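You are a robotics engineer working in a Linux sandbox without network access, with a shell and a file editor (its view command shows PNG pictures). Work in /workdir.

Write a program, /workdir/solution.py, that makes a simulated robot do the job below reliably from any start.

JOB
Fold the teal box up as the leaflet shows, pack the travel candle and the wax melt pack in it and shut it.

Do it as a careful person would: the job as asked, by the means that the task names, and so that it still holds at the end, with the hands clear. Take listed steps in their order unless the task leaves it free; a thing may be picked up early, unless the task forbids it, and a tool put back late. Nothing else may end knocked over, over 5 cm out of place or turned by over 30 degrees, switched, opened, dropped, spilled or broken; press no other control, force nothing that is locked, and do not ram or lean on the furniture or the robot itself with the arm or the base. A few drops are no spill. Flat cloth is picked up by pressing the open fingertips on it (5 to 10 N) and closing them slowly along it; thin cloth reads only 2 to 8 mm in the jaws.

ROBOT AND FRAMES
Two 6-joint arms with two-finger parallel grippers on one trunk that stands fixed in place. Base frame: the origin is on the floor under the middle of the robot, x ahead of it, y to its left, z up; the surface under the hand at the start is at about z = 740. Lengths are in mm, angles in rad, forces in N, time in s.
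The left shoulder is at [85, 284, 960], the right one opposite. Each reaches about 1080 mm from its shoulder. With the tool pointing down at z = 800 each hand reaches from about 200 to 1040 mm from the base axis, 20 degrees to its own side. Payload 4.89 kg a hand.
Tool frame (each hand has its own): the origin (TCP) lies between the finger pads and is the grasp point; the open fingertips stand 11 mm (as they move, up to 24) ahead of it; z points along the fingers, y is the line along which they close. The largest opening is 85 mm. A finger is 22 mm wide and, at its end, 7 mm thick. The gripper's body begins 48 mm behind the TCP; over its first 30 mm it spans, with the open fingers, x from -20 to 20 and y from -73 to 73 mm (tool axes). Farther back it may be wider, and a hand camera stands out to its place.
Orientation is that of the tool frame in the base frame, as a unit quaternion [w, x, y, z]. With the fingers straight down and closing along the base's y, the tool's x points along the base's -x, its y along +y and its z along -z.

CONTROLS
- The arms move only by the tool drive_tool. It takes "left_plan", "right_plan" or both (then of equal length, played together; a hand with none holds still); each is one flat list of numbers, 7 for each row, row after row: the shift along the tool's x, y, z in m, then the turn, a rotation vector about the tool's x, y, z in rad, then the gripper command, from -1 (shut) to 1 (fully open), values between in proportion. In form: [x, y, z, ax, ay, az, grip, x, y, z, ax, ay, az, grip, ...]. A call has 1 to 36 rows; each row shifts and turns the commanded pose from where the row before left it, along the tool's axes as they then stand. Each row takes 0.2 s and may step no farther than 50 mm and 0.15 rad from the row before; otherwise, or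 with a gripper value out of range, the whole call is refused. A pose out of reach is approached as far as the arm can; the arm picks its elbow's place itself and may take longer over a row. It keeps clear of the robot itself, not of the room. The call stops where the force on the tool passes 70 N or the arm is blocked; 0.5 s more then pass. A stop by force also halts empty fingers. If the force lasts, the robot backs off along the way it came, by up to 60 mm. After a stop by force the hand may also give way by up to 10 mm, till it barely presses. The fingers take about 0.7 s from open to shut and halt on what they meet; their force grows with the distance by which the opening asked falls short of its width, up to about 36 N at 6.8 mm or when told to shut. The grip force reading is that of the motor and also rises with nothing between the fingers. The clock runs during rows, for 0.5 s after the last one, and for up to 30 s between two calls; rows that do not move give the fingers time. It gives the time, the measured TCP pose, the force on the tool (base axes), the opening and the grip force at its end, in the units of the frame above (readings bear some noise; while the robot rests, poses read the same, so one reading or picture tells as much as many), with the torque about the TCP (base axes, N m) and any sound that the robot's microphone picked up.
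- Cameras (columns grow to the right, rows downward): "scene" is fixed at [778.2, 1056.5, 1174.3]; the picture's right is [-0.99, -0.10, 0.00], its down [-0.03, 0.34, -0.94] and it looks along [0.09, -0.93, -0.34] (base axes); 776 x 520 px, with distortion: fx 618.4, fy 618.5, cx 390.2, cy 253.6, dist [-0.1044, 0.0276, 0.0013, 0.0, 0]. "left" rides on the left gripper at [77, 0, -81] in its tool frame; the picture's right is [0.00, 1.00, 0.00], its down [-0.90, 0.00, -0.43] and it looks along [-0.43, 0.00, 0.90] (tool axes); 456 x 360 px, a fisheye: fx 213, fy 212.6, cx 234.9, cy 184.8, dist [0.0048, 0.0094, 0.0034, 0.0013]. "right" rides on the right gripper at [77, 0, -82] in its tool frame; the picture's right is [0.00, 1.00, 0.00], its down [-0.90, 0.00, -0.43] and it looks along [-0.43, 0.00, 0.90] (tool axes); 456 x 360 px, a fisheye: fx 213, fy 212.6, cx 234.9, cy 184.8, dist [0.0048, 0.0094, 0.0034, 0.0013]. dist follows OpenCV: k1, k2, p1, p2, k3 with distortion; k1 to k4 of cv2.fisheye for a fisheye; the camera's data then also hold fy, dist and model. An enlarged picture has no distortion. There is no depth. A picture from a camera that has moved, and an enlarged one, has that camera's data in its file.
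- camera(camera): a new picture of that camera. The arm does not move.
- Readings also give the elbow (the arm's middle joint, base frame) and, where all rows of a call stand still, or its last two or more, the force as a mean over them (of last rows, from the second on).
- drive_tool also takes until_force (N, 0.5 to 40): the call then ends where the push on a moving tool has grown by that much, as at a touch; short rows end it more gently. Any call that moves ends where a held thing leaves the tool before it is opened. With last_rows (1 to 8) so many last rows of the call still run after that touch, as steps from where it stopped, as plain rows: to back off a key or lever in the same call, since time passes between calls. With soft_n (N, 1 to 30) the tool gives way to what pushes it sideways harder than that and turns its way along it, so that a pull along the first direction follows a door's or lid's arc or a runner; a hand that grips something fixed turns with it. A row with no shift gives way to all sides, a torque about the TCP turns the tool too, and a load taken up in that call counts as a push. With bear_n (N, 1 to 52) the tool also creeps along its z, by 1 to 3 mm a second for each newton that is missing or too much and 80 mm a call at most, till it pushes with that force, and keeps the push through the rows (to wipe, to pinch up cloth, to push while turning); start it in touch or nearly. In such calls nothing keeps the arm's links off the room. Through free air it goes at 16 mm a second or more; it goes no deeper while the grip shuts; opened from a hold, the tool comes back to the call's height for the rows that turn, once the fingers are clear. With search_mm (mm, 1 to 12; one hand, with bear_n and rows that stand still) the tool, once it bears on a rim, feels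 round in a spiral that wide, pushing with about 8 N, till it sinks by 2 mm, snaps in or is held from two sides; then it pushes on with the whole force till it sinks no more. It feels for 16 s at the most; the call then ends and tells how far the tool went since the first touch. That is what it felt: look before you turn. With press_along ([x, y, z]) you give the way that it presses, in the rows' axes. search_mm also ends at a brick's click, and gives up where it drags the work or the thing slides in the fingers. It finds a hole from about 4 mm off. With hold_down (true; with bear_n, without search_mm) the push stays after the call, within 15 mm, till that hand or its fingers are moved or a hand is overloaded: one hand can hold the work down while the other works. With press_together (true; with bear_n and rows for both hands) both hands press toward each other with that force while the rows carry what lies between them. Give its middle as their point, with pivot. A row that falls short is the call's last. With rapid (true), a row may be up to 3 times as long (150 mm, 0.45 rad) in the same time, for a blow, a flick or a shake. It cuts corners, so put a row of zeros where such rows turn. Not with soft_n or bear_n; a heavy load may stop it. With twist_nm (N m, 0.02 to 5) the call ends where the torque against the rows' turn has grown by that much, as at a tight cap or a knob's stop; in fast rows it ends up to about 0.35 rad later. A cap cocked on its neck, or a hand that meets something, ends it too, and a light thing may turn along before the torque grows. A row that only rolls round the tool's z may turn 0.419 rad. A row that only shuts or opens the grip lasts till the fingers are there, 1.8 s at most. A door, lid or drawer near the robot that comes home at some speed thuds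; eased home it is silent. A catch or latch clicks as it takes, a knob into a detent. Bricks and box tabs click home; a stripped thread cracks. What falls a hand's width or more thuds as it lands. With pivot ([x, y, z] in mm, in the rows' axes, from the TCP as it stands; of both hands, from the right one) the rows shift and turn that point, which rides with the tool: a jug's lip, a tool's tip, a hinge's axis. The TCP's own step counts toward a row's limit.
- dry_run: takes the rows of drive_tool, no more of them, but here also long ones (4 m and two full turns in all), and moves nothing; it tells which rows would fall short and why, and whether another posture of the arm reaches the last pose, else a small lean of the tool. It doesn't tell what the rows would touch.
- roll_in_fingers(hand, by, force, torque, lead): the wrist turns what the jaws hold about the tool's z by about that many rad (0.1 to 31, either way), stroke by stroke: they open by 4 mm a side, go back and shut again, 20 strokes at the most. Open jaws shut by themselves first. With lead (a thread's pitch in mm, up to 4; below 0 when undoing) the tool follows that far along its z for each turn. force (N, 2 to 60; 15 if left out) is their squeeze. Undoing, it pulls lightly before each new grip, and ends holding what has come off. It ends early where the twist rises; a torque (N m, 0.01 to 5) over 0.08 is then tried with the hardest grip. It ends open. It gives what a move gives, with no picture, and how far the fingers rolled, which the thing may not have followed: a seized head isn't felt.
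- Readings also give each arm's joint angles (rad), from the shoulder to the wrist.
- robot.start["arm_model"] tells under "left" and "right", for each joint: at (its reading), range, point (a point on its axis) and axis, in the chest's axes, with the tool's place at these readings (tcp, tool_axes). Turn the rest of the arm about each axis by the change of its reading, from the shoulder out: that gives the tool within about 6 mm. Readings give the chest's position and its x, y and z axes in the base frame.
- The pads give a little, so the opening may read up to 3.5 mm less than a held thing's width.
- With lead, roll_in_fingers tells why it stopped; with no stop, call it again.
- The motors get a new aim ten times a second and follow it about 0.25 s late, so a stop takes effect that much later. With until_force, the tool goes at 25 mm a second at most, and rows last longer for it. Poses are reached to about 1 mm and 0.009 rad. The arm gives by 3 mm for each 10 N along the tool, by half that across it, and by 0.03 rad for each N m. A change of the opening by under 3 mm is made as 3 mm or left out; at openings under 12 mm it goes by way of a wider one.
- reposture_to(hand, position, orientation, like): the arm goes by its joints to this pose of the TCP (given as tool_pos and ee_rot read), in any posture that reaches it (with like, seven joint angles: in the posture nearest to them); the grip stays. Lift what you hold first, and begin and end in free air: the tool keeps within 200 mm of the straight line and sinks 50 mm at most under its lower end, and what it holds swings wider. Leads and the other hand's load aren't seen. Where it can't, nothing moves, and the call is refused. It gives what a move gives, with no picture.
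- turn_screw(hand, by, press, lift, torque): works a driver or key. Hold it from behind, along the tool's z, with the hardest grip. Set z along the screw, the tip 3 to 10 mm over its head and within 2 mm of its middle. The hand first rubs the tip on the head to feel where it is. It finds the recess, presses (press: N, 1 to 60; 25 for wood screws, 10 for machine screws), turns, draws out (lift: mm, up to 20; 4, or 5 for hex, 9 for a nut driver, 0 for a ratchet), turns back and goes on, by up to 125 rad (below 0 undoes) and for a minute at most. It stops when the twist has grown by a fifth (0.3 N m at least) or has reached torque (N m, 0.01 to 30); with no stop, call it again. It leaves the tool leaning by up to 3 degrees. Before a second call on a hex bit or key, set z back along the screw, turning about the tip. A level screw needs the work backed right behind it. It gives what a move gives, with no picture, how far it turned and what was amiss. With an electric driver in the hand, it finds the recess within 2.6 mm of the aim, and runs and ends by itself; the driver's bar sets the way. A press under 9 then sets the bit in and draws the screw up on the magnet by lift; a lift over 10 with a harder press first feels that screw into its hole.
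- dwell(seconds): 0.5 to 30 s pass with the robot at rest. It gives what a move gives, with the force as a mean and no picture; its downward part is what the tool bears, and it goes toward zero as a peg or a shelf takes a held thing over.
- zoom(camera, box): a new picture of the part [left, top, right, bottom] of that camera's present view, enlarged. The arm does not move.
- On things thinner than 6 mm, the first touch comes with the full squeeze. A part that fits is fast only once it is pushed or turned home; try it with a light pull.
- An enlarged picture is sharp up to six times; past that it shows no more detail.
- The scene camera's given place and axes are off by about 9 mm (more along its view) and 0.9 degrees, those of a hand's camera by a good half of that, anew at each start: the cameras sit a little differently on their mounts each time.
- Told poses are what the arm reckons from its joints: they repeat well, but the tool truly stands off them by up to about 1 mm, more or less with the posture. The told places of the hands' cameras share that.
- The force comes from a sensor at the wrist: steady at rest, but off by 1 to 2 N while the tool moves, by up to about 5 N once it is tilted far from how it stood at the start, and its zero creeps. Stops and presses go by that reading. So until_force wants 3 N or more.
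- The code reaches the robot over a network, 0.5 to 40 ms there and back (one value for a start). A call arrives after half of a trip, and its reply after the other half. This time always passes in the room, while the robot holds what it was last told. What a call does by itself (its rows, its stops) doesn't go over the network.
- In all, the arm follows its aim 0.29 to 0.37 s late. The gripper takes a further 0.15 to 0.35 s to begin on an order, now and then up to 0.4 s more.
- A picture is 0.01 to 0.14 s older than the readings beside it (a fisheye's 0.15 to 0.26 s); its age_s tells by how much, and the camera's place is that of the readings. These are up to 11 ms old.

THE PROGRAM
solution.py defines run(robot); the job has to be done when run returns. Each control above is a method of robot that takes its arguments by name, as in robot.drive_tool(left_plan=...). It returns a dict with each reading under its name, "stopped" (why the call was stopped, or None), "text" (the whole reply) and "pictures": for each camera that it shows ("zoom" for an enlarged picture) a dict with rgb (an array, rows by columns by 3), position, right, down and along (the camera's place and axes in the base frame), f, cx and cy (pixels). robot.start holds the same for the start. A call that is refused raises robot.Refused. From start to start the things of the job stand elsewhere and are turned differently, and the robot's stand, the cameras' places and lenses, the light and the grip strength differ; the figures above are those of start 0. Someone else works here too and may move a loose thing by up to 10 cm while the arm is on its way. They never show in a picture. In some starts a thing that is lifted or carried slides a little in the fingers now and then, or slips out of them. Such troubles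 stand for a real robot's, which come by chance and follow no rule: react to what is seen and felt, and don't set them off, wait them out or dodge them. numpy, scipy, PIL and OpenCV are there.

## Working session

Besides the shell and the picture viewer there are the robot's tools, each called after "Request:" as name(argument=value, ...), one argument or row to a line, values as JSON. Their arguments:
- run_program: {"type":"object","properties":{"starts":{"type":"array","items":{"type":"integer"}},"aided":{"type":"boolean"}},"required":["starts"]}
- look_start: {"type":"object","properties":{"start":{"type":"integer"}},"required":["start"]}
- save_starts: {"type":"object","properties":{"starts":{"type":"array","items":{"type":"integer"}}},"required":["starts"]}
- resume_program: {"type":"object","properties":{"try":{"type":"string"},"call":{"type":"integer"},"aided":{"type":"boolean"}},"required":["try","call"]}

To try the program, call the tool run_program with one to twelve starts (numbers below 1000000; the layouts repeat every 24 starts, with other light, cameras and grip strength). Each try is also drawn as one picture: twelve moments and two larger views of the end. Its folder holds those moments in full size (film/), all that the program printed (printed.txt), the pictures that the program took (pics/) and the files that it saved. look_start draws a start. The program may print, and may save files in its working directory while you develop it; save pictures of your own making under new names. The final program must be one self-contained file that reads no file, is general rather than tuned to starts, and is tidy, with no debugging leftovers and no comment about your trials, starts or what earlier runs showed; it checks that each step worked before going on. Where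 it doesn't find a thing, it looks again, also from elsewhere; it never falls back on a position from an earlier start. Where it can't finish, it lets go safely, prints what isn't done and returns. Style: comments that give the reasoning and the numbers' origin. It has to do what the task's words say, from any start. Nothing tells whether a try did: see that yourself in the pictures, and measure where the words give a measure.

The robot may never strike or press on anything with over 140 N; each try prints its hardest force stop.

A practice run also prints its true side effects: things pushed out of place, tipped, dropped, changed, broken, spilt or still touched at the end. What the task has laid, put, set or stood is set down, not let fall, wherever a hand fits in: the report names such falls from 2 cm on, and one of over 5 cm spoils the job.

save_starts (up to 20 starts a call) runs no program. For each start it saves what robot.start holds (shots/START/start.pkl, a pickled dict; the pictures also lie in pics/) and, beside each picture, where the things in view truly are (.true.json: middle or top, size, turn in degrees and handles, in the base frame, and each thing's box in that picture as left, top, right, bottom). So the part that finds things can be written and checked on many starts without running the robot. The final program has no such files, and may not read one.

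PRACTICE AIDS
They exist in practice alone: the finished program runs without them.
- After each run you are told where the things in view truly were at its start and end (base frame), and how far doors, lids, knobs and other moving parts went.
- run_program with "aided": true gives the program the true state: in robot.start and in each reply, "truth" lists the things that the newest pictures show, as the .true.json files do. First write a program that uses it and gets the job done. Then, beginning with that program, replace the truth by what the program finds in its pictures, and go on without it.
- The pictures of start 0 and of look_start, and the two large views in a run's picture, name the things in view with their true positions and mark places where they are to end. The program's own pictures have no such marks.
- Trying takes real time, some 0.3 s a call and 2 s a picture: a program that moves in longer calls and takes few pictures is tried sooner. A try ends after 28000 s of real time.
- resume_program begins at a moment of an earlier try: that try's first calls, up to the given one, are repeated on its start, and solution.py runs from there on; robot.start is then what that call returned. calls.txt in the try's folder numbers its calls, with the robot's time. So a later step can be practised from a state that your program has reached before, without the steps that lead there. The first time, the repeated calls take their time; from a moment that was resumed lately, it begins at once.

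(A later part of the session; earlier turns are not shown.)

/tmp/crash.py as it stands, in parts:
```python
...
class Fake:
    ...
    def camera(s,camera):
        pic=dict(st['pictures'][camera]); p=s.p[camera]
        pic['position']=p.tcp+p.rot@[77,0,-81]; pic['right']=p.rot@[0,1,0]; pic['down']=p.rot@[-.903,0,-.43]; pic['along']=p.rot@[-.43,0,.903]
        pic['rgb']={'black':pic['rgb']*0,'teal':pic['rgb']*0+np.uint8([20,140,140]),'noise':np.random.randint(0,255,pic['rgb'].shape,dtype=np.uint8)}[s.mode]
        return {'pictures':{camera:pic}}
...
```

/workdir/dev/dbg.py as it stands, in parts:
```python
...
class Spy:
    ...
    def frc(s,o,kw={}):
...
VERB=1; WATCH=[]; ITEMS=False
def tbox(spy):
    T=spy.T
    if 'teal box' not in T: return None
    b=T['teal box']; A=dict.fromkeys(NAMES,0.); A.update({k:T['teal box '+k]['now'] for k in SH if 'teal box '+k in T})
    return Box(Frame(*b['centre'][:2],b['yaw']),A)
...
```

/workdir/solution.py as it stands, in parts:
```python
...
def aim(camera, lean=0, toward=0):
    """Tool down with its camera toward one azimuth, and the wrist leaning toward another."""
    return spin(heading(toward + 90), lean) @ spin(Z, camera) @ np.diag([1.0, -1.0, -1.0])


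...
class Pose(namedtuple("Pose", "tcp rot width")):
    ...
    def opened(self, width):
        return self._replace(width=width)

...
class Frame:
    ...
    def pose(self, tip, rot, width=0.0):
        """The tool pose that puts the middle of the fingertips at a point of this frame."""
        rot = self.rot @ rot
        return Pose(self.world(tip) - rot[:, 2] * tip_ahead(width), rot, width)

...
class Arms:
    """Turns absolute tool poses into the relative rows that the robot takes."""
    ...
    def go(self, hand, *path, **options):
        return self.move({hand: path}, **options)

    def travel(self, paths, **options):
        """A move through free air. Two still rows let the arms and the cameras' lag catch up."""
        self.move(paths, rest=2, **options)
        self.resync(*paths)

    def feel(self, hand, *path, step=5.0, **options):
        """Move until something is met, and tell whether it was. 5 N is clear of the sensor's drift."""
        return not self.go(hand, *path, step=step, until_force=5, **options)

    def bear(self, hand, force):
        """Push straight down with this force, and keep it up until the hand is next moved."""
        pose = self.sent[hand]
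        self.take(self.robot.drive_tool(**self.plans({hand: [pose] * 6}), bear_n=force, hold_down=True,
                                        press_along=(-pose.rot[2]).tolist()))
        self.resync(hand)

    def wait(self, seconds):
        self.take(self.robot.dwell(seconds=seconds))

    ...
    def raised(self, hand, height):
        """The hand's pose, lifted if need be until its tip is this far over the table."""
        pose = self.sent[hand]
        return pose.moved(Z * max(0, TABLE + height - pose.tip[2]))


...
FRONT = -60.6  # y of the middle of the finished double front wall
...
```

```bash
cd /workdir; sed -n 400,760p sol/d_job.py
```

```text
class Folder(Mover):
    """A crease springs back to about 0.58 of the angle at which it was held for some seconds, so
    what has to stand by itself at 90 degrees is first bent to 160 or more."""

    def station(self, which):
        """Where the box is worked on.

        At "front" the table's edge runs under its y = -8: the sides' front halves and the front wall
        hang over it. At "back" it runs under y = 150, and the wings and the flap hang over. At "shut"
        the lid is to the robot's left, so that one hand stands behind the box and one before it.
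        """
        return {"front": Frame(self.edge + 8, 0, -90), "back": Frame(self.edge + 150, 0, 90),
                "shut": Frame(self.edge + 120, -30, 0)}[which]

    def stand_by(self, y, *sides):
        """Hands to either side of the box, above its walls and beyond its lid, cameras on it."""
        self.arms.travel({self.hand_on(side): [self.arms.raised(self.hand_on(side), 90),
                                               self.frame.pose((side * 160, y, 100), from_side(side, 35))]
                          for side in sides or (-1, 1)})

    def prepare(self, station, y):
        """See that the box is still at its station, and stand by."""
        self.stand_by(y)
        self.locate()
        if self.off_goal(self.station(station)) > 13:  # the room that the fingers have at the table's edge
            self.bring(self.station(station), 7)
            self.stand_by(y)

    def hold(self, side, x, y, force, lean=35, back=0):
        """Press the card to the table with shut fingers, and see that it has not been moved."""
        hand, rot = self.hand_on(side), from_side(side, lean, back)
        self.arms.travel({hand: [self.frame.pose((x, y, 85), rot), self.frame.pose((x, y, 24), rot)]})
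        views = self.views(hand)
        box = fit_box(self.box, views, sorted(self.loose))
        # A single close view is good to about 5 mm only, and each mm there is 2 pixels.
        if not agrees(box, views, 25, 0.35) or self.off_goal(box.frame) > 10:
            raise Trouble("the box has been moved")
        # The arm gives and lags, so it has to aim well below the card for the touch to be felt.
        met = self.arms.feel(hand, self.frame.pose((x, y, -6), rot), step=4)
        if not met or self.arms.sent[hand].tip[2] > TABLE + 18:  # card and a leaning finger's corner make 10
            raise Trouble("the card was not where the hand felt for it")
        self.arms.bear(hand, force)

    def swing(self, side, hinge, path, peak, seconds, back_to, reach_in=30):
        """Come at a panel from the side, carry it along `path(angle)` to `peak` and let it come back."""
        hand = self.hand_on(side)

        def arc(a, b):
            return [path(angle) for angle in np.linspace(a, b, 2 + int(abs(b - a) / 8))]

        # Begin behind the panel by what its angle may be off: little if it lies flat.
        start = self.box.angles[hinge] - (5 if abs(self.box.angles[hinge]) < 10 else 14)
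        outside = self.frame.shifted(path(start), side * reach_in, 0, 0)
        self.arms.travel({hand: [outside.moved(max(70, TABLE + 100 - outside.tip[2]) * Z), outside]})
        self.loose.add(hinge)
        self.arms.go(hand, *arc(start, min(peak, 125)), step=8)
        if peak > 125:  # from here on the card stiffens, and is bent slowly
            self.arms.go(hand, *arc(125, peak), step=3)
        self.arms.wait(seconds)
        self.expect({hinge: 0.55 * peak})
        if back_to is not None:
            outside = self.frame.shifted(path(back_to), side * reach_in, 0, 0)
            self.arms.go(hand, *arc(peak, back_to), outside, step=15)

    def against(self, name, spot, rot, hinge=None):
        """The path on which shut fingers bear on a panel's outer face as a hinge turns."""
        frame, angles = self.frame, self.box.angles
        return lambda a: frame.pose(bearing(name, {**angles, hinge or name: a}, spot(a), rot(a)), rot(a))

    def until(self, name, least, fold, y, also=()):
        """Fold a panel and look, until it stays at the least angle that the next steps need."""
        for attempt in itertools.count():
            if self.box.angles[name] >= least:
                return
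            if attempt == 3:
                raise Trouble(f"the {name} stands at {self.box.angles[name]:.0f} degrees")
            fold(attempt)
            self.stand_by(y)
            self.locate(name, *also)

    def lay_out(self):
        """Bring the blank to the edge, and correct the mounts again in the poses that measure the folds."""
        self.bring(self.station("front"), 6)
        self.arms.travel({hand: [BASE.pose((self.edge + 70, side * 120, 140), aim(180, 14, side * 90))]
                          for hand, side in HANDS.items()})
        views, mounts = self.views(), dict(self.mounts)
        for y in (110, -10):
            self.stand_by(y)
            views += self.views()
        box = fit_box(self.box, views, mounts=mounts, reaches=(14, 8, 4, 2.5))
        if not agrees(box, views, share=0.75):
            raise Trouble("the box has been moved")
        self.box, self.mounts = box, mounts

    def raise_sides(self):
        """The sides must stand nearly upright by themselves, or the ears jam the front wall's roll."""
        for side in (1, -1):
            name, ears = named(side, "side"), [named(side, part) for part in ("front ear", "back ear")]

            def fold(attempt):
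                self.prepare("front", -10)
                self.hold(-side, -side * 10, 25, 30)
                # The finger's flat flank lifts the overhanging end, then pushes at the middle.
                self.swing(side, name, self.against(name, lambda a: (
                    side * np.interp(a, [0, 45], [121, 114]), np.interp(a, [60, 120], [-45, 5])),
                    lambda a: from_side(side, 45)), 170 + 3 * attempt, 5, 75)
                # Bent that far, the side drives its ears against the flat walls and splays them.
                self.loose.update(ears)
                self.expect(dict.fromkeys(ears, -32))

            self.until(name, 83, fold, -10, ears)

    def turn_in_ears(self, end, station):
        """Fold the front (-1) or back (1) ears in, far enough for that wall to rise past them."""
        for side in (-1, 1):
            name = named(side, "front ear" if end < 0 else "back ear")

            def fold(attempt):
                self.prepare(station, 30 * end)
                self.hold(-side, -side * 16, 11 - 11 * end, 25, 28)
                # Leaning away from the ear, the finger meets it with its tip and not its knuckle.
                # It rises on the way, to carry a front ear's lower corner over the slot.
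                path = self.against(name, lambda a: (side * np.interp(a, [40, 110, 150], [96, 104, 99]), end * 98),
                                    lambda a: from_side(side, np.interp(a, [90, 150], [20, 5]), end * 20))
                self.swing(side, name, path, 159 + 4 * attempt, 3, 50, 10)

            self.until(name, 80, fold, 30 * end)

    def lock_front(self):
        """Raise the front wall, roll the inner wall over the ears and squeeze its tabs to the slots."""
        self.prepare("front", -10)
        self.hold(-1, -10, 18, 38, 30, 28)  # leaning back, its knuckles are out of the inner wall's sweep
        arms, hand, frame = self.arms, self.hand_on(1), self.frame
        self.swing(1, "front wall", self.against("front wall", lambda a: (np.interp(a, [0, 60], [79, 70]), -96),
                                                 lambda a: from_side(1, 45, -5)), 92, 3, None, 40)

        def rolling(angle):
            """Open jaws, the inner finger on the inner wall; the wall top takes most of the bend at first."""
            rot, top = from_side(1, 10, np.interp(angle, [20, 120], [-15, 0])), min(0.6 * angle, 85)
            angles = {"front wall": 90, "wall top": top, "inner wall": angle - top}
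            return frame.pose(bearing("inner wall", angles, (15, -143), rot, ONE_FINGER) - 22.5 * rot[:, 1], rot, 45)

        def astride(y, z, width):
            return frame.pose((15, y, z), from_side(1, 10), width)

        # Meanwhile the wall sinks back to 50 degrees; the fingers go round it and take it up again.
        arms.go(hand, frame.shifted(arms.sent[hand], 5, -55, 0), *[
            frame.shifted(rolling(0), x, -62, -27).opened(0) for x in (75, 0)], rolling(0), step=15)
        arms.go(hand, *[rolling(angle) for angle in range(20, 141, 10)], step=8)
        # The tabs scrape over the base. Only a squeeze right down at their tips, with a slight
        # pull up, has the leverage to get them across.
        arms.go(hand, astride(-55.5, 12, 45), astride(-59.5, 7, 45), step=2, rest=3)
        for y, z in ((-59, 9), (-62, 12), (-60, 13), (-64, 10)):
            arms.go(hand, astride(-58, 7, 28), step=2, rest=4)
            arms.go(hand, astride(y, z, 0), step=2, rest=12)
            if arms.width(hand) < 11.5:  # wall, ear and inner wall are 9.8 mm together
                break
        else:
            raise Trouble("the inner wall's tabs did not reach their slots")
        arms.go(hand, astride(FRONT, 9, 30), step=3, rest=5)
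        arms.go(hand, astride(FRONT, 90, 30))
        front = ["front wall"] + [named(side, part) for side in (-1, 1) for part in ("side", "front ear")]
        self.loose.difference_update(front)
        self.expect({**dict.fromkeys(front, 90), "wall top": 78, "inner wall": 102})
        self.stand_by(-10)
        self.locate()

    def seat_tabs(self):
        """With the front wall over the table, press on its top until both tabs have clicked."""
        self.bring(self.station("back"), 8, vec(0, 60, 0))
        # The fingertips' flat 22 mm lie across the 10 mm wall top, so they cannot slide off it.
        # They slope inward, to take it past level by as much as it springs back.
        hand, rot = self.hand_on(-1), aim(90, 10, 90)
        for x in (0, -44, 44):  # the middle, then right over each tab
            self.prepare("back", 0)
            self.arms.travel({hand: [self.frame.pose((x, FRONT, z), rot) for z in (100, 56)]})
            self.arms.feel(hand, self.frame.pose((x, FRONT, 40), rot), step=3)
            self.arms.bear(hand, 24)  # enough to bend the wall top's two creases
            self.arms.wait(2)
            self.arms.go(hand, self.arms.raised(hand, 100))
            if self.arms.clicks >= 2:
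                self.expect({"wall top": 88, "inner wall": 92})
                return
        raise Trouble("the tabs did not click into their slots")

    def lift_lid(self, panel, edge, seconds):
        """Swing the back wall upright by the lid's overhanging edge."""
        self.prepare("back", 60)
        self.hold(-1, -5, -2, 40, 5, -10)  # midway between the front wall and the rising lid
        self.stand_by(195, 1)
        self.swing(1, "back wall", self.against(panel, lambda a: (np.interp(a, [0, 70], [edge - 2, edge - 14]), 192),
                                                lambda a: from_side(1, 45, 8), "back wall"), 98, seconds, 25, 55)
        self.loose.add("lid")

    def raise_back(self):
        """Crease the back wall. Nothing holds it up until the lid is shut, so it sinks halfway back."""
        self.loose.difference_update(named(side, "back ear") for side in (-1, 1))
        self.until("back wall", 25, lambda _: self.lift_lid("right lid wing", 110, 0.5), 60)

    def fold_lid(self):
        """Crease the wings and the flap. They need the table behind the lid, so it is laid down for that."""
        self.prepare("back", 60)
        self.hold(-1, -5, -2, 25, 5, -10)
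        hand, rot = self.hand_on(1), from_side(1, 35)
        over_lid = (170, 135, 150), (10, 135, 150), (10, 135, 90)
        self.arms.travel({hand: [self.frame.pose(tip, rot) for tip in over_lid]})
        self.arms.go(hand, self.frame.pose((10, 135, 22), rot), step=10)
        self.arms.feel(hand, self.frame.pose((10, 135, 0), rot), step=4)
        self.arms.bear(hand, 20)
        self.arms.wait(6)
        self.expect({"back wall": 8, "lid": 0})

        def crease(name, side, spot, back, peak, seconds, back_to):
            self.prepare("back", 160)
            self.hold(-side, -side * 10, 135, 35)
            sprung = {hinge: self.box.angles[hinge] for hinge in ("back wall", "lid")}
            self.expect(dict.fromkeys(sprung, 0))
            path = self.against(name, spot, lambda a: from_side(side, 45, back))
            self.swing(side, name, path, peak, seconds, back_to, 35)
            self.expect(sprung)

        # The wings have to enter between the sides unguided, and so to stand square by themselves.
        for side in (-1, 1):
            name = named(side, "lid wing")
            self.until(name, 83, lambda attempt: crease(name, side, lambda a: (
                side * np.interp(a, [0, 45], [109, 103]), np.interp(a, [60, 120], [192, 172])),
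                0, 170 + 4 * attempt, 4, 80), 160)
            self.loose.discard(name)
        # The flap is left springy: pressing on the inner wall, it is all that keeps the lid shut.
        self.until("lid flap", 35, lambda attempt: crease(
            "lid flap", 1, lambda a: (np.interp(a, [0, 50], [56, 49]), 249), 5, 100 + 5 * attempt, 3, 30), 160)
        self.until("back wall", 35, lambda _: self.lift_lid("lid", 78, 3), 60)

    def pack_goods(self):
        """Pack one item after the other, until a look into the box shows them side by side."""
        for _ in range(7):
            self.prepare("back", 30)
            self.look_in()
            candle, wax = self.packed_on(CANDLE), self.packed_on(WAX)
            if candle * wax < 0:
                return
            self.pack(*((WAX, CANDLE) if candle else (CANDLE, WAX)))
        raise Trouble("the goods do not lie side by side in the box")

    def shut(self):
        """Close the lid with the left hand while the right one stops the box, then tucks the flap in."""
        self.bring(self.station("shut"), 10)
        arms, frame = self.arms, self.frame
        hinge = vec(0, 64, 42.8)  # the lid's crease, with the back wall upright
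        span = 55.0  # the left jaws' opening: one finger bears on the lid, one keeps the back wall up

        def along_lid(gap):
            """Unit vectors along the lid and out of its top, when it stands `gap` degrees open."""
            return spin(X, -gap) @ -Y, spin(X, -gap) @ Z

        def straddle(gap, push=0):
            """Middle, tilt and reach of open jaws with one tip on the lid and one on the back wall."""
            along, up = along_lid(gap)
            face, rear = hinge + 1.5 * up, vec(0, 65.5 - push, 36)
            ahead = (face - rear) @ along
            reach = np.sqrt(ahead ** 2 - (face - rear) @ (face - rear) + span ** 2) - ahead
            front = face + reach * along
            return (front + rear) / 2, np.degrees(np.arctan2(front[2] - rear[2], rear[1] - front[1])), reach

        def closing(gap, push=0):
            middle, tilt, _ = straddle(gap, push)
            return frame.pose(middle, aim(180, tilt, 90), span)

        _, tilt, reach = straddle(45)

        def pushing(tip):
            """The pose that puts the left hand's forward finger at this place."""
            return frame.pose(tip + spin(X, -tilt) @ Y * span / 2, aim(180, tilt, 90), span)

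        def raising(gap):
            """That finger on the lid, which meets the finger's 7 mm back while it is steeper than the jaws."""
            along, up = along_lid(gap)
            return pushing(hinge + reach * along + up * (1.5 + max(0, 7 * np.sin(np.radians(gap - tilt)))))

        def tucker(y, z, lean=30):
            """The right hand's fingers, 30 mm apart, with the edge of their flanks at this place."""
            return frame.pose(vec(0, y, z) - 11 * spin(X, lean) @ Y, aim(90, lean, -90), 30)

        def on_flap(gap, bend):
            """The y and z of the flap's outer face, 9 mm short of its edge."""
            turn, shift = fold_up({"back wall": 90, "lid": 90 - gap, "lid flap": bend})["lid flap"]
            return (shift + turn @ vec(0, 247, 0))[1:]

        # The right hand stands before the front wall as a stop, and the left brings the lid over.
        behind = pushing(vec(0, 215, 78))
        arms.travel({"right": [tucker(-110, 120, 40), tucker(-80, 36, 40), tucker(-66, 36, 40)],
                     "left": [frame.shifted(behind, 0, 20, 110), frame.shifted(behind, 0, 20, 0), behind]})
        arms.go("left", raising(90), step=12)
        arms.go("left", *[raising(gap) for gap in np.linspace(82, 45, 6)], closing(38, 1), closing(30, 1), step=5)
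        # With the lid 30 degrees open, the right hand bends the flap in past square.
        bend = self.box.angles["lid flap"] - 10
        y, z = on_flap(30, bend)
        arms.go("right", tucker(-110, 45, 40), tucker(-110, z + 10), tucker(y, z + 10), tucker(y, z), step=15)
        arms.go("right", *[tucker(*on_flap(30, b)) for b in np.linspace(bend, 105, 9)], step=5)
        # The flap's edge passes the top of the front wall at a gap of 17 degrees, and the lid lags
        # 3 behind the finger. Until well past that, the flap is kept 6 mm clear of the inner wall.
        arms.move({"left": [closing(gap) for gap in (24, 17, 13, 10, 6)],
                   "right": [tucker(*spot) for spot in (on_flap(24, 106), (-49.5, 55), (-49.5, 54.5),
                                                        (-50.5, 54), (-54.5, 53))]}, step=3)
        arms.go("right", tucker(-80, 58), step=5)
        arms.go("left", closing(0), step=2)
        arms.wait(4)
        arms.move({"left": [frame.shifted(closing(0), 0, 8, 8), frame.shifted(closing(0), 0, 60, 120)],
                   "right": [tucker(-140, 140)]}, step=8)
        self.expect({"back wall": 90, "lid": 90, "lid flap": 90})
        self.rest()
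        arms.wait(5)
        self.locate("back wall")
        if self.box.angles["back wall"] + self.box.angles["lid"] < 170:  # 180 is level
            raise Trouble("the lid did not stay shut")


# The folds come in the leaflet's order.
STEPS = (
    ("find the box and the goods", Folder.survey),
    ("put the goods aside", Folder.clear_the_way),
    ("lay the blank over the table's edge", Folder.lay_out),
    ("raise the sides", Folder.raise_sides),
    ("turn in the front ears", lambda job: job.turn_in_ears(-1, "front")),
    ("roll the front wall over", Folder.lock_front),
    ("press its tabs home", Folder.seat_tabs),
    ("turn in the back ears", lambda job: job.turn_in_ears(1, "back")),
    ("raise the back wall", Folder.raise_back),
    ("fold the lid's wings and flap", Folder.fold_lid),
    ("pack the candle and the wax melts", Folder.pack_goods),
    ("shut the lid", Folder.shut),
)


def attempt(job, title, step):
    """Try a step up to three times. Each begins from what the cameras show, so it can be repeated."""
    for number in range(3):
        try:
            if number:
                job.take_stock()
            step(job)
            return True
        except (Trouble, job.robot.Refused) as trouble:
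            print(f"Could not {title}: {trouble}")
            with contextlib.suppress(Trouble, job.robot.Refused):
                job.let_go()
    return False


def run(robot):
    """Do the steps in turn; if one cannot be done, say what is left."""
    job = Folder(robot)
    for number, (title, step) in enumerate(STEPS):
        if not attempt(job, title, step):
            print("Not done: " + "; ".join(title for title, _ in STEPS[number:]))
            return
    print("The box is folded, packed and shut.")
```

```bash
cd /workdir; cat dev/dbg.py; cat /tmp/seat.py 2>/dev/null; ls runs | tail -40; ls runs/060*
```

```text
# ======== DEBUG SHIM ========
import pickle, time, traceback, base64
SH={'left side':'LS','right side':'RS','left front ear':'LF','right front ear':'RF','left back ear':'LB','right back ear':'RB','front wall':'FW','wall top':'WT','inner wall':'IW','back wall':'BW','lid':'LID','left lid wing':'LW','right lid wing':'RW','lid flap':'FL'}
class Spy:
    def __init__(s,r,n0): s.r=r; s.start=r.start; s.Refused=r.Refused; s.n=n0; s.T={}; s.t=0; s.pics=[]; s.up(r.start)
    def up(s,o):
        s.now={t['name']:t for t in o.get('truth',[])}; s.T.update(s.now); s.t=o.get('time',s.t)
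    def frc(s,o,kw={}):
        t=tbox(s); F=t.frame if t else BASE; out=f'   c{s.n} t{s.t:.0f}'
        for h in HANDS:
            w,x,y,z=o[h+'_ee_rot']; p=Pose(vec(*o[h+'_tool_pos']),Rotation.from_quat([x,y,z,w]).as_matrix(),min(85,o[h+'_grip_width']))
            out+=' %s(%.0f,%.0f,%.0f)w%.0f F(%.0f,%.0f,%.0f)'%(h[0].upper(),*F.local(p.tip),p.width,*(vec(*o[h+'_ft_force'])@F.rot))
        if t: out+=' box(%.0f,%.0f,%.0f)'%(*F.origin[:2],F.yaw)+(f" tilt{s.T['teal box']['tilt']}" if s.T['teal box'].get('tilt') else '')+''.join(f' {SH[k]}{t.angles[k]:.0f}' for k in SH if k in WATCH)
        if ITEMS:
            for n in('travel candle','wax melt pack'):
                if n in s.now: out+=' %s(%.0f,%.0f,%.0f)'%(n[0],*F.local(vec(*s.now[n]['centre'])))+(f"tilt{s.now[n]['tilt']}" if s.now[n]['tilt'] else '')
            out+=' ff%.0f,%.0f'%(o['left_finger_force'],o['right_finger_force'])
        print(out)
    def __getattr__(s,k):
        def f(**kw):
            s.n+=1; o=getattr(s.r,k)(**kw)
            if k!='dry_run': s.up(o)
            if o.get('heard'): print(f'   c{s.n} HEARD',o['heard'])
            if o.get('stopped') and 'as was asked' not in o['stopped']: print(f'   c{s.n} STOP',o['stopped'][:150])
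            if k in('drive_tool','dwell') and (VERB>2 or max(np.linalg.norm(o[h+'_ft_force']) for h in HANDS)>52): s.frc(o,kw)
            if k=='dry_run' and 'fall short' in o['text'] and VERB>1: print('   dry',o['text'][:160].replace('\n',' '))
            return o
        return f
VERB=1; WATCH=[]; ITEMS=False
def tbox(spy):
    T=spy.T
    if 'teal box' not in T: return None
    b=T['teal box']; A=dict.fromkeys(NAMES,0.); A.update({k:T['teal box '+k]['now'] for k in SH if 'teal box '+k in T})
    return Box(Frame(*b['centre'][:2],b['yaw']),A)
def report(job,tag,views=None):
    spy=job.robot; t=tbox(spy); b=job.box; o=f'c{spy.n} t{spy.t:.0f} {tag} ({b.frame.origin[0]-job.edge:.0f},{b.frame.origin[1]:.0f},{b.frame.yaw:.0f})'
    if views: sp=support(b,views)>.4; o+=f' sup{sp.mean():.2f}/{len(sp)}'
    if t:
        o+=' err(%.1f,%.1f,%.1f)'%(*t.frame.local(b.frame.origin)[:2],wrap(b.frame.yaw-t.frame.yaw))
        if spy.T['teal box'].get('tilt'): o+=f" tilt{spy.T['teal box']['tilt']}"
    for k,v in SH.items():
        e=b.angles[k]
        if t and 'teal box '+k in spy.now and (k in job.loose or abs(e-t.angles[k])>3): o+=f' {v}{t.angles[k]:.0f}'+(f'[{e:.0f}]' if abs(e-t.angles[k])>2 else '')
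        elif not t and k in job.loose: o+=f' {v}{e:.0f}'
    print(o)
def state(job):
    return dict(mounts={h:np.round(m,3).tolist() for h,m in job.mounts.items()},edge=job.edge and float(job.edge),box=job.box and ([round(float(x),2) for x in (*job.frame.origin[:2],job.frame.yaw)],{k:round(float(v),1) for k,v in job.box.angles.items()}),places={i.name:p and [round(float(x),1) for x in (*p.origin[:2],p.yaw)] for i,p in job.places.items()},loose=sorted(job.loose),clicks=job.arms.clicks,widths={h:float(p.width) for h,p in job.arms.sent.items()})
def restore(job,S):
    job.mounts={h:np.array(m) for h,m in S['mounts'].items()}; job.edge=S['edge']; job.box=Box(Frame(*S['box'][0]),S['box'][1]); job.loose=set(S['loose']); job.arms.clicks=S['clicks']
    job.places={i:S['places'][i.name] and Frame(*S['places'][i.name]) for i in(CANDLE,WAX)}
    for h,w in S['widths'].items(): job.arms.sent[h]=job.arms.sent[h].opened(w)
class Dbg(Folder):
    def views(s,*hands):
        vs=Folder.views(s,*hands); spy=s.robot; s.seen=vs
        spy.pics.append(dict(n=spy.n,state=state(s),truth=dict(spy.T),poses={h:tuple(s.arms.measured(h)) for h in HANDS},views=[dict(hand=v.hand,png=cv2.imencode('.png',v.rgb.astype(np.uint8))[1],told=v.told,focal=v.focal,centre=v.centre,bend=v.bend) for v in vs]))
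        return vs
    def lay_out(s):
        Folder.lay_out(s); report(s,'calib',s.seen); print('   mounts',{h:np.round(m,1).tolist() for h,m in s.mounts.items()})
    def locate(s,*scan):
        Folder.locate(s,*scan); v=s.seen
        if scan or VERB>1 or not hasattr(s,'lastf') or s.off_goal(s.lastf)>3: report(s,'loc',v)
        s.lastf=s.frame
    def hold(s,*a,**k):
        Folder.hold(s,*a,**k)
        if VERB>1: report(s,'held',s.seen)
    def survey(s):
        Folder.survey(s); report(s,f'survey edge {s.edge}'); print('   mounts',{h:np.round(m,1).tolist() for h,m in s.mounts.items()}); s.itemrep()
    def itemrep(s):
        o=''
        for i,p in s.places.items():
            t=s.robot.T.get(i.name); o+=f' {i.name[:3]}'+(str(np.round([*p.origin[:2]],0).tolist()) if p else ' None')
            if p and t: o+=f" err{np.round(p.origin[:2]-t['centre'][:2],0).tolist()}"+(f",{wrap(p.yaw-t['yaw'],180):.0f}" if i is WAX else '')+f" z{t['centre'][2]-740:.0f}"+(f" TILT{t['tilt']}" if t['tilt'] else '')
        print(f'   c{s.robot.n} items'+o)
    def pick(s,item):
        h=Folder.pick(s,item); print(f'   c{s.robot.n} picked {item.name} {h} w{s.arms.width(h)} F{s.arms.last[h+"_finger_force"]} lean{np.degrees(np.arccos(min(1,-s.arms.sent[h].rot[2,2]))):.0f}'); return h
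    def fetch(s,*a):
        r=Folder.fetch(s,*a); s.itemrep(); return r
    def look_in(s):
        Folder.look_in(s); s.itemrep()
FIRST,LAST,STATE,CALL0=0,99,None,0
LOUD={}; MAXT=2
def run(robot):
    spy=Spy(robot,CALL0); job=Dbg(spy); job.troubles=0; S={}; t0=time.time()
    if STATE: restore(job,STATE)
    try:
        for k,(title,step) in enumerate(STEPS):
            if k<FIRST or k>LAST: continue
            globals().update(VERB=3 if k in LOUD else 1,WATCH=[n for n in SH if SH[n] in LOUD.get(k,'').split()])
            S[k]=(spy.n,state(job)); print(f'## {k} {title} c{spy.n} t{spy.t:.0f} real{time.time()-t0:.0f}')
            def one(job):
                try: (getattr(job,step.__name__) if step.__name__!='<lambda>' else lambda:step(job))()
                except Trouble as e:
                    print(f'   c{spy.n} TROUBLE at',' < '.join(f'{f.name}:{f.lineno}' for f in traceback.extract_tb(e.__traceback__)[:0:-1] if f.name not in('move','go','travel')))
                    if job.box: report(job,'trouble')
                    job.troubles+=1
                    if job.troubles>MAXT: raise RuntimeError(str(e))
                    raise
            if not attempt(job,title,one): raise RuntimeError('gave up')
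        S[LAST+1]=(spy.n,state(job)); print(f'## done c{spy.n} t{spy.t:.0f} real{time.time()-t0:.0f}')
    except Exception as e:
        print('FAILED',repr(e)); print(' < '.join(f'{f.name}:{f.lineno}' for f in traceback.extract_tb(e.__traceback__)[::-1]))
        if job.box: report(job,'end')
    pickle.dump(dict(states=S,pics=spy.pics),open('dump.pkl','wb'))
def run(robot):
    spy=Spy(robot,217); globals().update(VERB=3,WATCH=['front wall','wall top','inner wall'])
    arms=Arms(spy); spy.camera(camera='left'); spy.frc(robot.start)
    arms.sent={h:p.opened(0) for h,p in arms.sent.items()}
    F=tbox(spy).frame; hand,rot='right',aim(90,10,90)
    arms.travel({hand:[F.pose((0,FRONT+OFF,z),rot) for z in(100,56)]})
    arms.feel(hand,F.pose((0,FRONT+OFF,40),rot),step=3)
    arms.bear(hand,24); arms.wait(2); arms.go(hand,arms.raised(hand,100)); arms.wait(5)
054_start100
054_start101
054_start102
054_start103
054_start104
054_start105
054_start106
054_start107
054_start108
054_start109
054_start110
054_start111
055_start109
056_start109
057_start109
058_start112
058_start113
058_start114
058_start115
058_start116
058_start117
058_start118
058_start119
058_start120
058_start121
058_start122
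058_start133
059_start133
060_start123
060_start124
060_start125
060_start126
060_start127
060_start128
060_start129
060_start130
060_start131
060_start132
060_start134
060_start157
runs/060_start123:
calls.txt
film.png
printed.txt
solution.py

runs/060_start124:
calls.txt
film.png
printed.txt
solution.py

runs/060_start125:
calls.txt
film.png
printed.txt
solution.py

runs/060_start126:
calls.txt
film.png
printed.txt
solution.py

runs/060_start127:
calls.txt
film.png
printed.txt
solution.py

runs/060_start128:
calls.txt
film.png
printed.txt
solution.py

runs/060_start129:
calls.txt
film.png
printed.txt
solution.py

runs/060_start130:
calls.txt
film.png
printed.txt
solution.py

runs/060_start131:
calls.txt
film.png
printed.txt
solution.py

runs/060_start132:
calls.txt
film.png
printed.txt
solution.py

runs/060_start134:
calls.txt
film.png
printed.txt
solution.py

runs/060_start157:
calls.txt
film.png
printed.txt
solution.py
```

```bash
cd /workdir; cat runs/060_start124/printed.txt; sed -n 135,230p runs/060_start124/calls.txt | cut -c1-220; echo; cat runs/060_start126/printed.txt; cat runs/060_start128/printed.txt
```

```text
Could not press its tabs home: the tabs did not click into their slots
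Could not press its tabs home: the tabs did not click into their slots
Could not press its tabs home: the box could not be moved into place
Not done: press its tabs home; turn in the back ears; raise the back wall; fold the lid's wings and flap; pack the candle and the wax melts; shut the lid
135 240.0 s camera
136 243.0 s drive_tool
137 243.0 s camera
138 243.0 s camera
139 246.2 s drive_tool
140 246.2 s camera
141 248.3 s drive_tool
142 250.2 s drive_tool
143 254.0 s drive_tool
144 258.7 s drive_tool
145 262.3 s dwell
146 267.9 s drive_tool
147 271.4 s drive_tool
148 274.5 s drive_tool
149 276.4 s drive_tool
150 279.9 s drive_tool
151 281.8 s drive_tool
152 283.3 s drive_tool
153 287.1 s drive_tool
154 287.1 s camera
155 287.2 s camera
156 287.6 s dry_run
157 291.7 s drive_tool
158 291.7 s camera
159 291.8 s camera
160 292.1 s dry_run
161 296.6 s drive_tool
162 298.9 s drive_tool
163 301.2 s drive_tool
164 309.1 s drive_tool
165 311.2 s drive_tool
166 312.9 s drive_tool
167 312.9 s dry_run
168 316.8 s drive_tool
169 316.9 s camera
170 316.9 s camera
171 321.1 s drive_tool
172 321.1 s camera
173 321.2 s camera
174 325.7 s drive_tool
175 327.6 s drive_tool
176 329.5 s drive_tool
177 332.0 s dwell
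178 333.1 s drive_tool
179 337.2 s drive_tool
180 337.3 s camera
181 337.3 s camera
182 342.1 s drive_tool
183 344.0 s drive_tool
184 345.9 s drive_tool
185 348.4 s dwell
186 349.5 s drive_tool
187 353.6 s drive_tool
188 353.6 s camera
189 353.7 s camera
190 358.4 s drive_tool
191 360.3 s drive_tool
192 362.2 s drive_tool
193 364.8 s dwell
194 366.0 s drive_tool
195 368.1 s drive_tool
196 370.2 s drive_tool
197 370.2 s dry_run
198 374.1 s drive_tool
199 374.1 s camera
200 374.2 s camera
201 378.5 s drive_tool
202 378.5 s camera
203 378.6 s camera
204 383.3 s drive_tool
205 385.2 s drive_tool
206 387.1 s drive_tool
207 389.6 s dwell
208 390.8 s drive_tool
209 394.9 s drive_tool
210 394.9 s camera
211 394.9 s camera
212 399.6 s drive_tool
213 401.5 s drive_tool
214 403.4 s drive_tool
215 406.0 s dwell
216 407.1 s drive_tool
217 411.2 s drive_tool
218 411.2 s camera
219 411.2 s camera
220 415.8 s drive_tool
221 417.7 s drive_tool
222 419.6 s drive_tool
223 422.1 s dwell
224 423.2 s drive_tool
225 425.6 s drive_tool
226 427.7 s drive_tool
227 427.7 s dry_run
228 431.6 s drive_tool
229 431.6 s camera
230 431.6 s camera

Could not press its tabs home: the tabs did not click into their slots
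Could not press its tabs home: the tabs did not click into their slots
Could not press its tabs home: the tabs did not click into their slots
Not done: press its tabs home; turn in the back ears; raise the back wall; fold the lid's wings and flap; pack the candle and the wax melts; shut the lid
Could not put the goods aside: the travel candle is out of reach
Could not put the goods aside: the travel candle is out of reach
Could not put the goods aside: the travel candle is out of reach
Not done: put the goods aside; lay the blank over the table's edge; raise the sides; turn in the front ears; roll the front wall over; press its tabs home; turn in the back ears; raise the back wall; fold the lid's wings and flap; pack the candle and the wax melts; shut the lid
```

View /workdir/runs/060_start124/film.png

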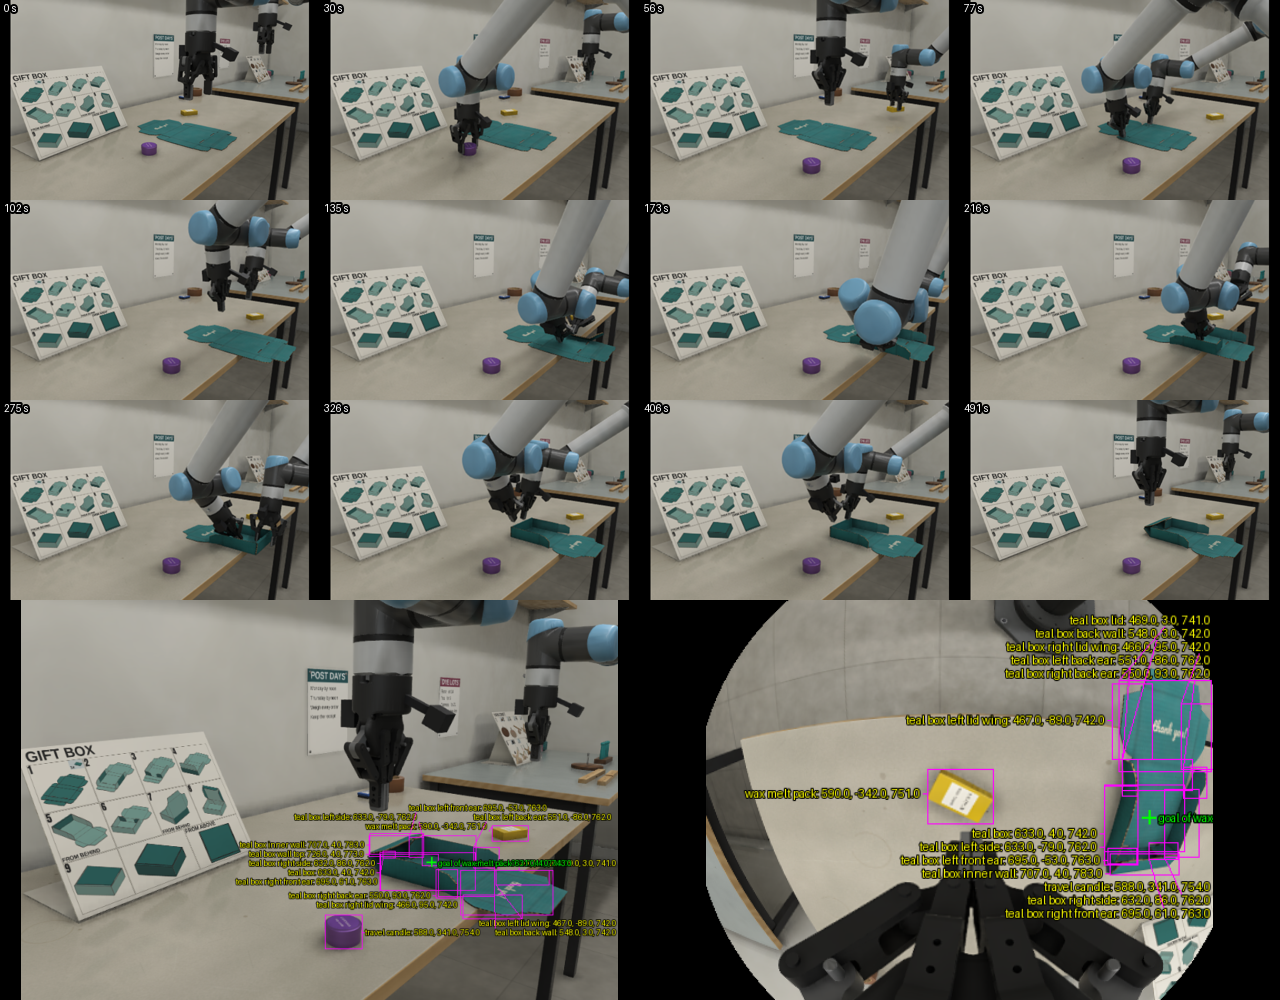

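```bash
cd /workdir; sed -n 196,235p runs/060_start126/calls.txt | tr '\n' ';'; cat > /tmp/seat2.py <<'EOF'

def run(robot):
    spy=Spy(robot,0); globals().update(VERB=3,WATCH=['front wall','wall top','inner wall','left front ear','right front ear','left side','right side'])
    arms=Arms(spy); spy.camera(camera='left'); spy.frc(robot.start)
    print([ (k,v.get('now')) for k,v in spy.T.items() if 'now' in v])
    arms.sent={h:p.opened(0) for h,p in arms.sent.items()}
    F=tbox(spy).frame; hand,rot='right',aim(90,10,90)
    def zooms():
        o=spy.camera(camera='left')
        p=o['pictures']['left']
        spy.zoom(camera='left',box=[130,60,340,230])
    zooms()
    arms.bear(hand,24); arms.wait(2); zooms(); arms.go(hand,arms.raised(hand,100)); arms.wait(2); zooms()
    for x in (-44,44):
        arms.travel({hand:[F.pose((x,FRONT,z),rot) for z in(100,56)]})
        arms.feel(hand,F.pose((x,FRONT,40),rot),step=3)
        arms.bear(hand,24); arms.wait(2); arms.go(hand,arms.raised(hand,100)); arms.wait(2)
    zooms()
EOF
cat sol/[a-d]_*.py dev/dbg.py /tmp/seat2.py > solution.py; python3 -m py_compile solution.py
```

```text
196 308.5 s drive_tool;197 313.0 s drive_tool;198 316.5 s dwell;199 321.2 s drive_tool;200 325.6 s drive_tool;201 328.7 s drive_tool;202 330.6 s drive_tool;203 334.1 s drive_tool;204 336.0 s drive_tool;205 337.3 s drive_tool;206 341.1 s drive_tool;207 341.2 s camera;208 341.2 s camera;209 341.7 s dry_run;210 345.8 s drive_tool;211 345.8 s camera;212 345.8 s camera;213 346.4 s dry_run;214 350.9 s drive_tool;215 353.2 s drive_tool;216 355.3 s drive_tool;217 363.2 s drive_tool;218 365.5 s drive_tool;219 367.2 s drive_tool;220 367.2 s dry_run;221 371.1 s drive_tool;222 371.1 s camera;223 371.2 s camera;224 375.5 s drive_tool;225 375.5 s camera;226 375.6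 s camera;227 380.2 s drive_tool;228 382.1 s drive_tool;229 384.0 s drive_tool;230 386.5 s dwell;231 387.6 s drive_tool;232 391.7 s drive_tool;233 391.7 s camera;234 391.7 s camera;235 396.4 s drive_tool;
```

Request:
resume_program(
  try="060_start124",
  call=175,
  aided=true,
)

```text
start 124: the program ran to its end; ended at 358 s after 25 calls; force stops 0; side effects: none; picture: runs/061_start124/film.png
truly, at the start (base frame, mm): teal box middle [694.0, 57.0, 741.0], turned -86.0 degrees; travel candle middle [719.0, 297.0, 754.0], turned 152.0 degrees; teal box inside top [695.0, 57.0, 743.0], turned -86.0 degrees; wax melt pack middle [886.0, -186.0, 751.0], turned -28.0 degrees; teal box left front ear middle [600.0, 153.0, 741.0], turned to -0.0 degrees (shut 90.0, open 0.0); teal box left side middle [687.0, 159.0, 741.0], turned to 0.0 degrees (shut 90.0, open 0.0); teal box inner wall middle [562.0, 48.0, 741.0], turned to 0.0 degrees (shut 90.0, open 0.0); teal box wall top middle [585.0, 50.0, 741.0], turned to -0.0 degrees (shut 90.0, open 0.0); teal box front wall middle [609.0, 51.0, 741.0], turned to -0.0 degrees (shut 90.0, open 0.0); teal box right front ear middle [614.0, -50.0, 741.0], turned to -0.0 degrees (shut 90.0, open 0.0); teal box left back ear middle [770.0, 165.0, 741.0], turned to 0.0 degrees (shut 90.0, open 0.0); teal box right side middle [701.0, -45.0, 741.0], turned to 0.0 degrees (shut 90.0, open 0.0); teal box back wall middle [778.0, 63.0, 741.0], turned to -0.0 degrees (shut 90.0, open 0.0); teal box left lid wing middle [854.0, 161.0, 741.0], turned to 0.0 degrees (shut 90.0, open 0.0)
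truly, at the end (base frame, mm): teal box middle [632.0, 2.0, 742.0], turned 90.0 degrees; travel candle middle [588.0, 341.0, 754.0], turned 152.0 degrees; teal box inside top [630.0, 2.0, 743.0], turned 90.0 degrees; wax melt pack middle [590.0, -342.0, 751.0], turned -28.0 degrees; teal box wall top middle [693.0, 3.0, 784.0], turned to 70.7 degrees (shut 90.0, open 0.0); teal box right front ear middle [693.0, 59.0, 763.0], turned to 89.5 degrees (shut 90.0, open 0.0); teal box inner wall middle [689.0, 3.0, 765.0], turned to 105.0 degrees (shut 90.0, open 0.0); teal box front wall middle [696.0, 3.0, 762.0], turned to 89.4 degrees (shut 90.0, open 0.0); teal box right side middle [632.0, 84.0, 762.0], turned to 88.5 degrees (shut 90.0, open 0.0); teal box right back ear middle [549.0, 92.0, 762.0], turned to -18.6 degrees (shut 90.0, open 0.0); teal box left side middle [633.0, -80.0, 762.0], turned to 88.5 degrees (shut 90.0, open 0.0); teal box back wall middle [547.0, 2.0, 742.0], turned to -0.0 degrees (shut 90.0, open 0.0); teal box left back ear middle [550.0, -87.0, 762.0], turned to -18.4 degrees (shut 90.0, open 0.0); teal box right lid wing middle [465.0, 94.0, 742.0], turned to 0.1 degrees (shut 90.0, open 0.0); teal box lid middle [468.0, 2.0, 741.0], turned to 0.0 degrees (shut 90.0, open 0.0); teal box left lid wing middle [466.0, -90.0, 742.0], turned to 0.1 degrees (shut 90.0, open 0.0)
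truly, parts that move: teal box left front ear turns from 90 (shut) to 0 (open) degrees: -0 at the start, -41.3 to 154.8 on the way, 89.5 at the end; teal box left side turns from 90 (shut) to 0 (open) degrees: 0 at the start, 0 to 149.8 on the way, 88.5 at the end; teal box inner wall turns from 90 (shut) to 0 (open) degrees: 0 at the start, 0 to 109.6 on the way, 105 at the end; teal box wall top turns from 90 (shut) to 0 (open) degrees: -0 at the start, -0 to 86.2 on the way, 70.7 at the end; teal box front wall turns from 90 (shut) to 0 (open) degrees: -0 at the start, -0.1 to 90 on the way, 89.4 at the end; teal box right front ear turns from 90 (shut) to 0 (open) degrees: -0 at the start, -41.7 to 154.4 on the way, 89.5 at the end; teal box left back ear turns from 90 (shut) to 0 (open) degrees: 0 at the start, -41.2 to 0 on the way, -18.4 at the end; teal box right side turns from 90 (shut) to 0 (open) degrees: 0 at the start, 0 to 149.9 on the way, 88.5 at the end
   c1 t328 L(160,-0,101)w0 F(0,1,-0) R(0,-61,46)w0 F(0,-0,2) box(630,2,90) LS89 RS89 LF90 RF90 FW90 WT70 IW108
[('teal box wall top', 70.0), ('teal box inner wall', 108.1), ('teal box front wall', 89.7), ('teal box right front ear', 89.5), ('teal box left front ear', 89.5), ('teal box right side', 88.7), ('teal box left side', 88.7), ('teal box right back ear', -18.6), ('teal box back wall', -0.1), ('teal box left back ear', -18.4), ('teal box right lid wing', 0.1), ('teal box lid', 0.0)]
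   c4 t330 L(160,1,101)w0 F(1,1,-0) R(1,-61,45)w0 F(-1,4,23) box(631,2,90) LS89 RS89 LF90 RF90 FW90 WT71 IW107
   c5 t332 L(160,1,101)w0 F(1,0,-0) R(1,-61,45)w0 F(-1,4,24) box(631,2,90) LS89 RS89 LF90 RF90 FW90 WT71 IW107
   c8 t333 L(160,1,101)w0 F(0,1,0) R(0,-60,88)w0 F(0,1,-0) box(631,2,90) LS89 RS89 LF90 RF90 FW90 WT70 IW107
   c9 t336 L(160,1,101)w0 F(0,1,0) R(1,-60,88)w0 F(0,1,-0) box(631,2,90) LS89 RS89 LF90 RF90 FW90 WT70 IW107
   c12 t338 L(160,1,101)w0 F(-0,1,-0) R(-45,-59,46)w0 F(-1,2,5) box(631,2,90) LS89 RS89 LF90 RF90 FW90 WT70 IW107
   c13 t339 L(160,1,101)w0 F(-0,0,-0) R(-45,-59,46)w0 F(-1,1,2) box(631,2,90) LS89 RS89 LF90 RF90 FW90 WT70 IW107
   c14 t341 L(160,1,101)w0 F(-0,0,-0) R(-44,-60,45)w0 F(-3,4,23) box(631,2,90) tilt1 LS89 RS89 LF90 RF90 FW89 WT71 IW106
   c15 t343 L(160,1,101)w0 F(0,1,-0) R(-44,-60,45)w0 F(-3,4,23) box(631,2,90) tilt1 LS89 RS89 LF90 RF90 FW89 WT71 IW106
   c16 t344 L(160,1,101)w0 F(0,-0,-0) R(-44,-59,88)w0 F(0,0,-0) box(631,2,90) LS89 RS89 LF90 RF90 FW90 WT70 IW106
   c17 t347 L(160,1,101)w0 F(0,-0,-0) R(-44,-59,89)w0 F(0,0,-0) box(631,2,90) LS89 RS89 LF90 RF90 FW90 WT70 IW106
   c18 t349 L(160,2,101)w0 F(0,0,-1) R(44,-58,45)w0 F(-0,1,3) box(632,2,90) LS89 RS89 LF90 RF90 FW90 WT70 IW106
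   c19 t350 L(160,2,101)w0 F(-0,0,0) R(44,-58,46)w0 F(0,1,1) box(632,2,90) LS88 RS88 LF90 RF90 FW89 WT71 IW106
   c20 t352 L(160,2,101)w0 F(-0,0,-0) R(44,-59,45)w0 F(-2,4,25) box(632,2,90) tilt1 LS88 RS88 LF90 RF90 FW89 WT71 IW105
   c21 t354 L(160,2,101)w0 F(-0,0,-0) R(44,-59,45)w0 F(-2,4,25) box(632,2,90) tilt1 LS88 RS88 LF90 RF90 FW89 WT71 IW104
   c22 t356 L(160,2,101)w0 F(-0,0,-0) R(44,-59,87)w0 F(0,1,-0) box(632,2,90) LS88 RS88 LF90 RF90 FW89 WT71 IW105
   c23 t358 L(160,2,101)w0 F(-0,0,0) R(44,-59,87)w0 F(1,0,-1) box(632,2,90) LS88 RS88 LF90 RF90 FW89 WT71 IW105
```

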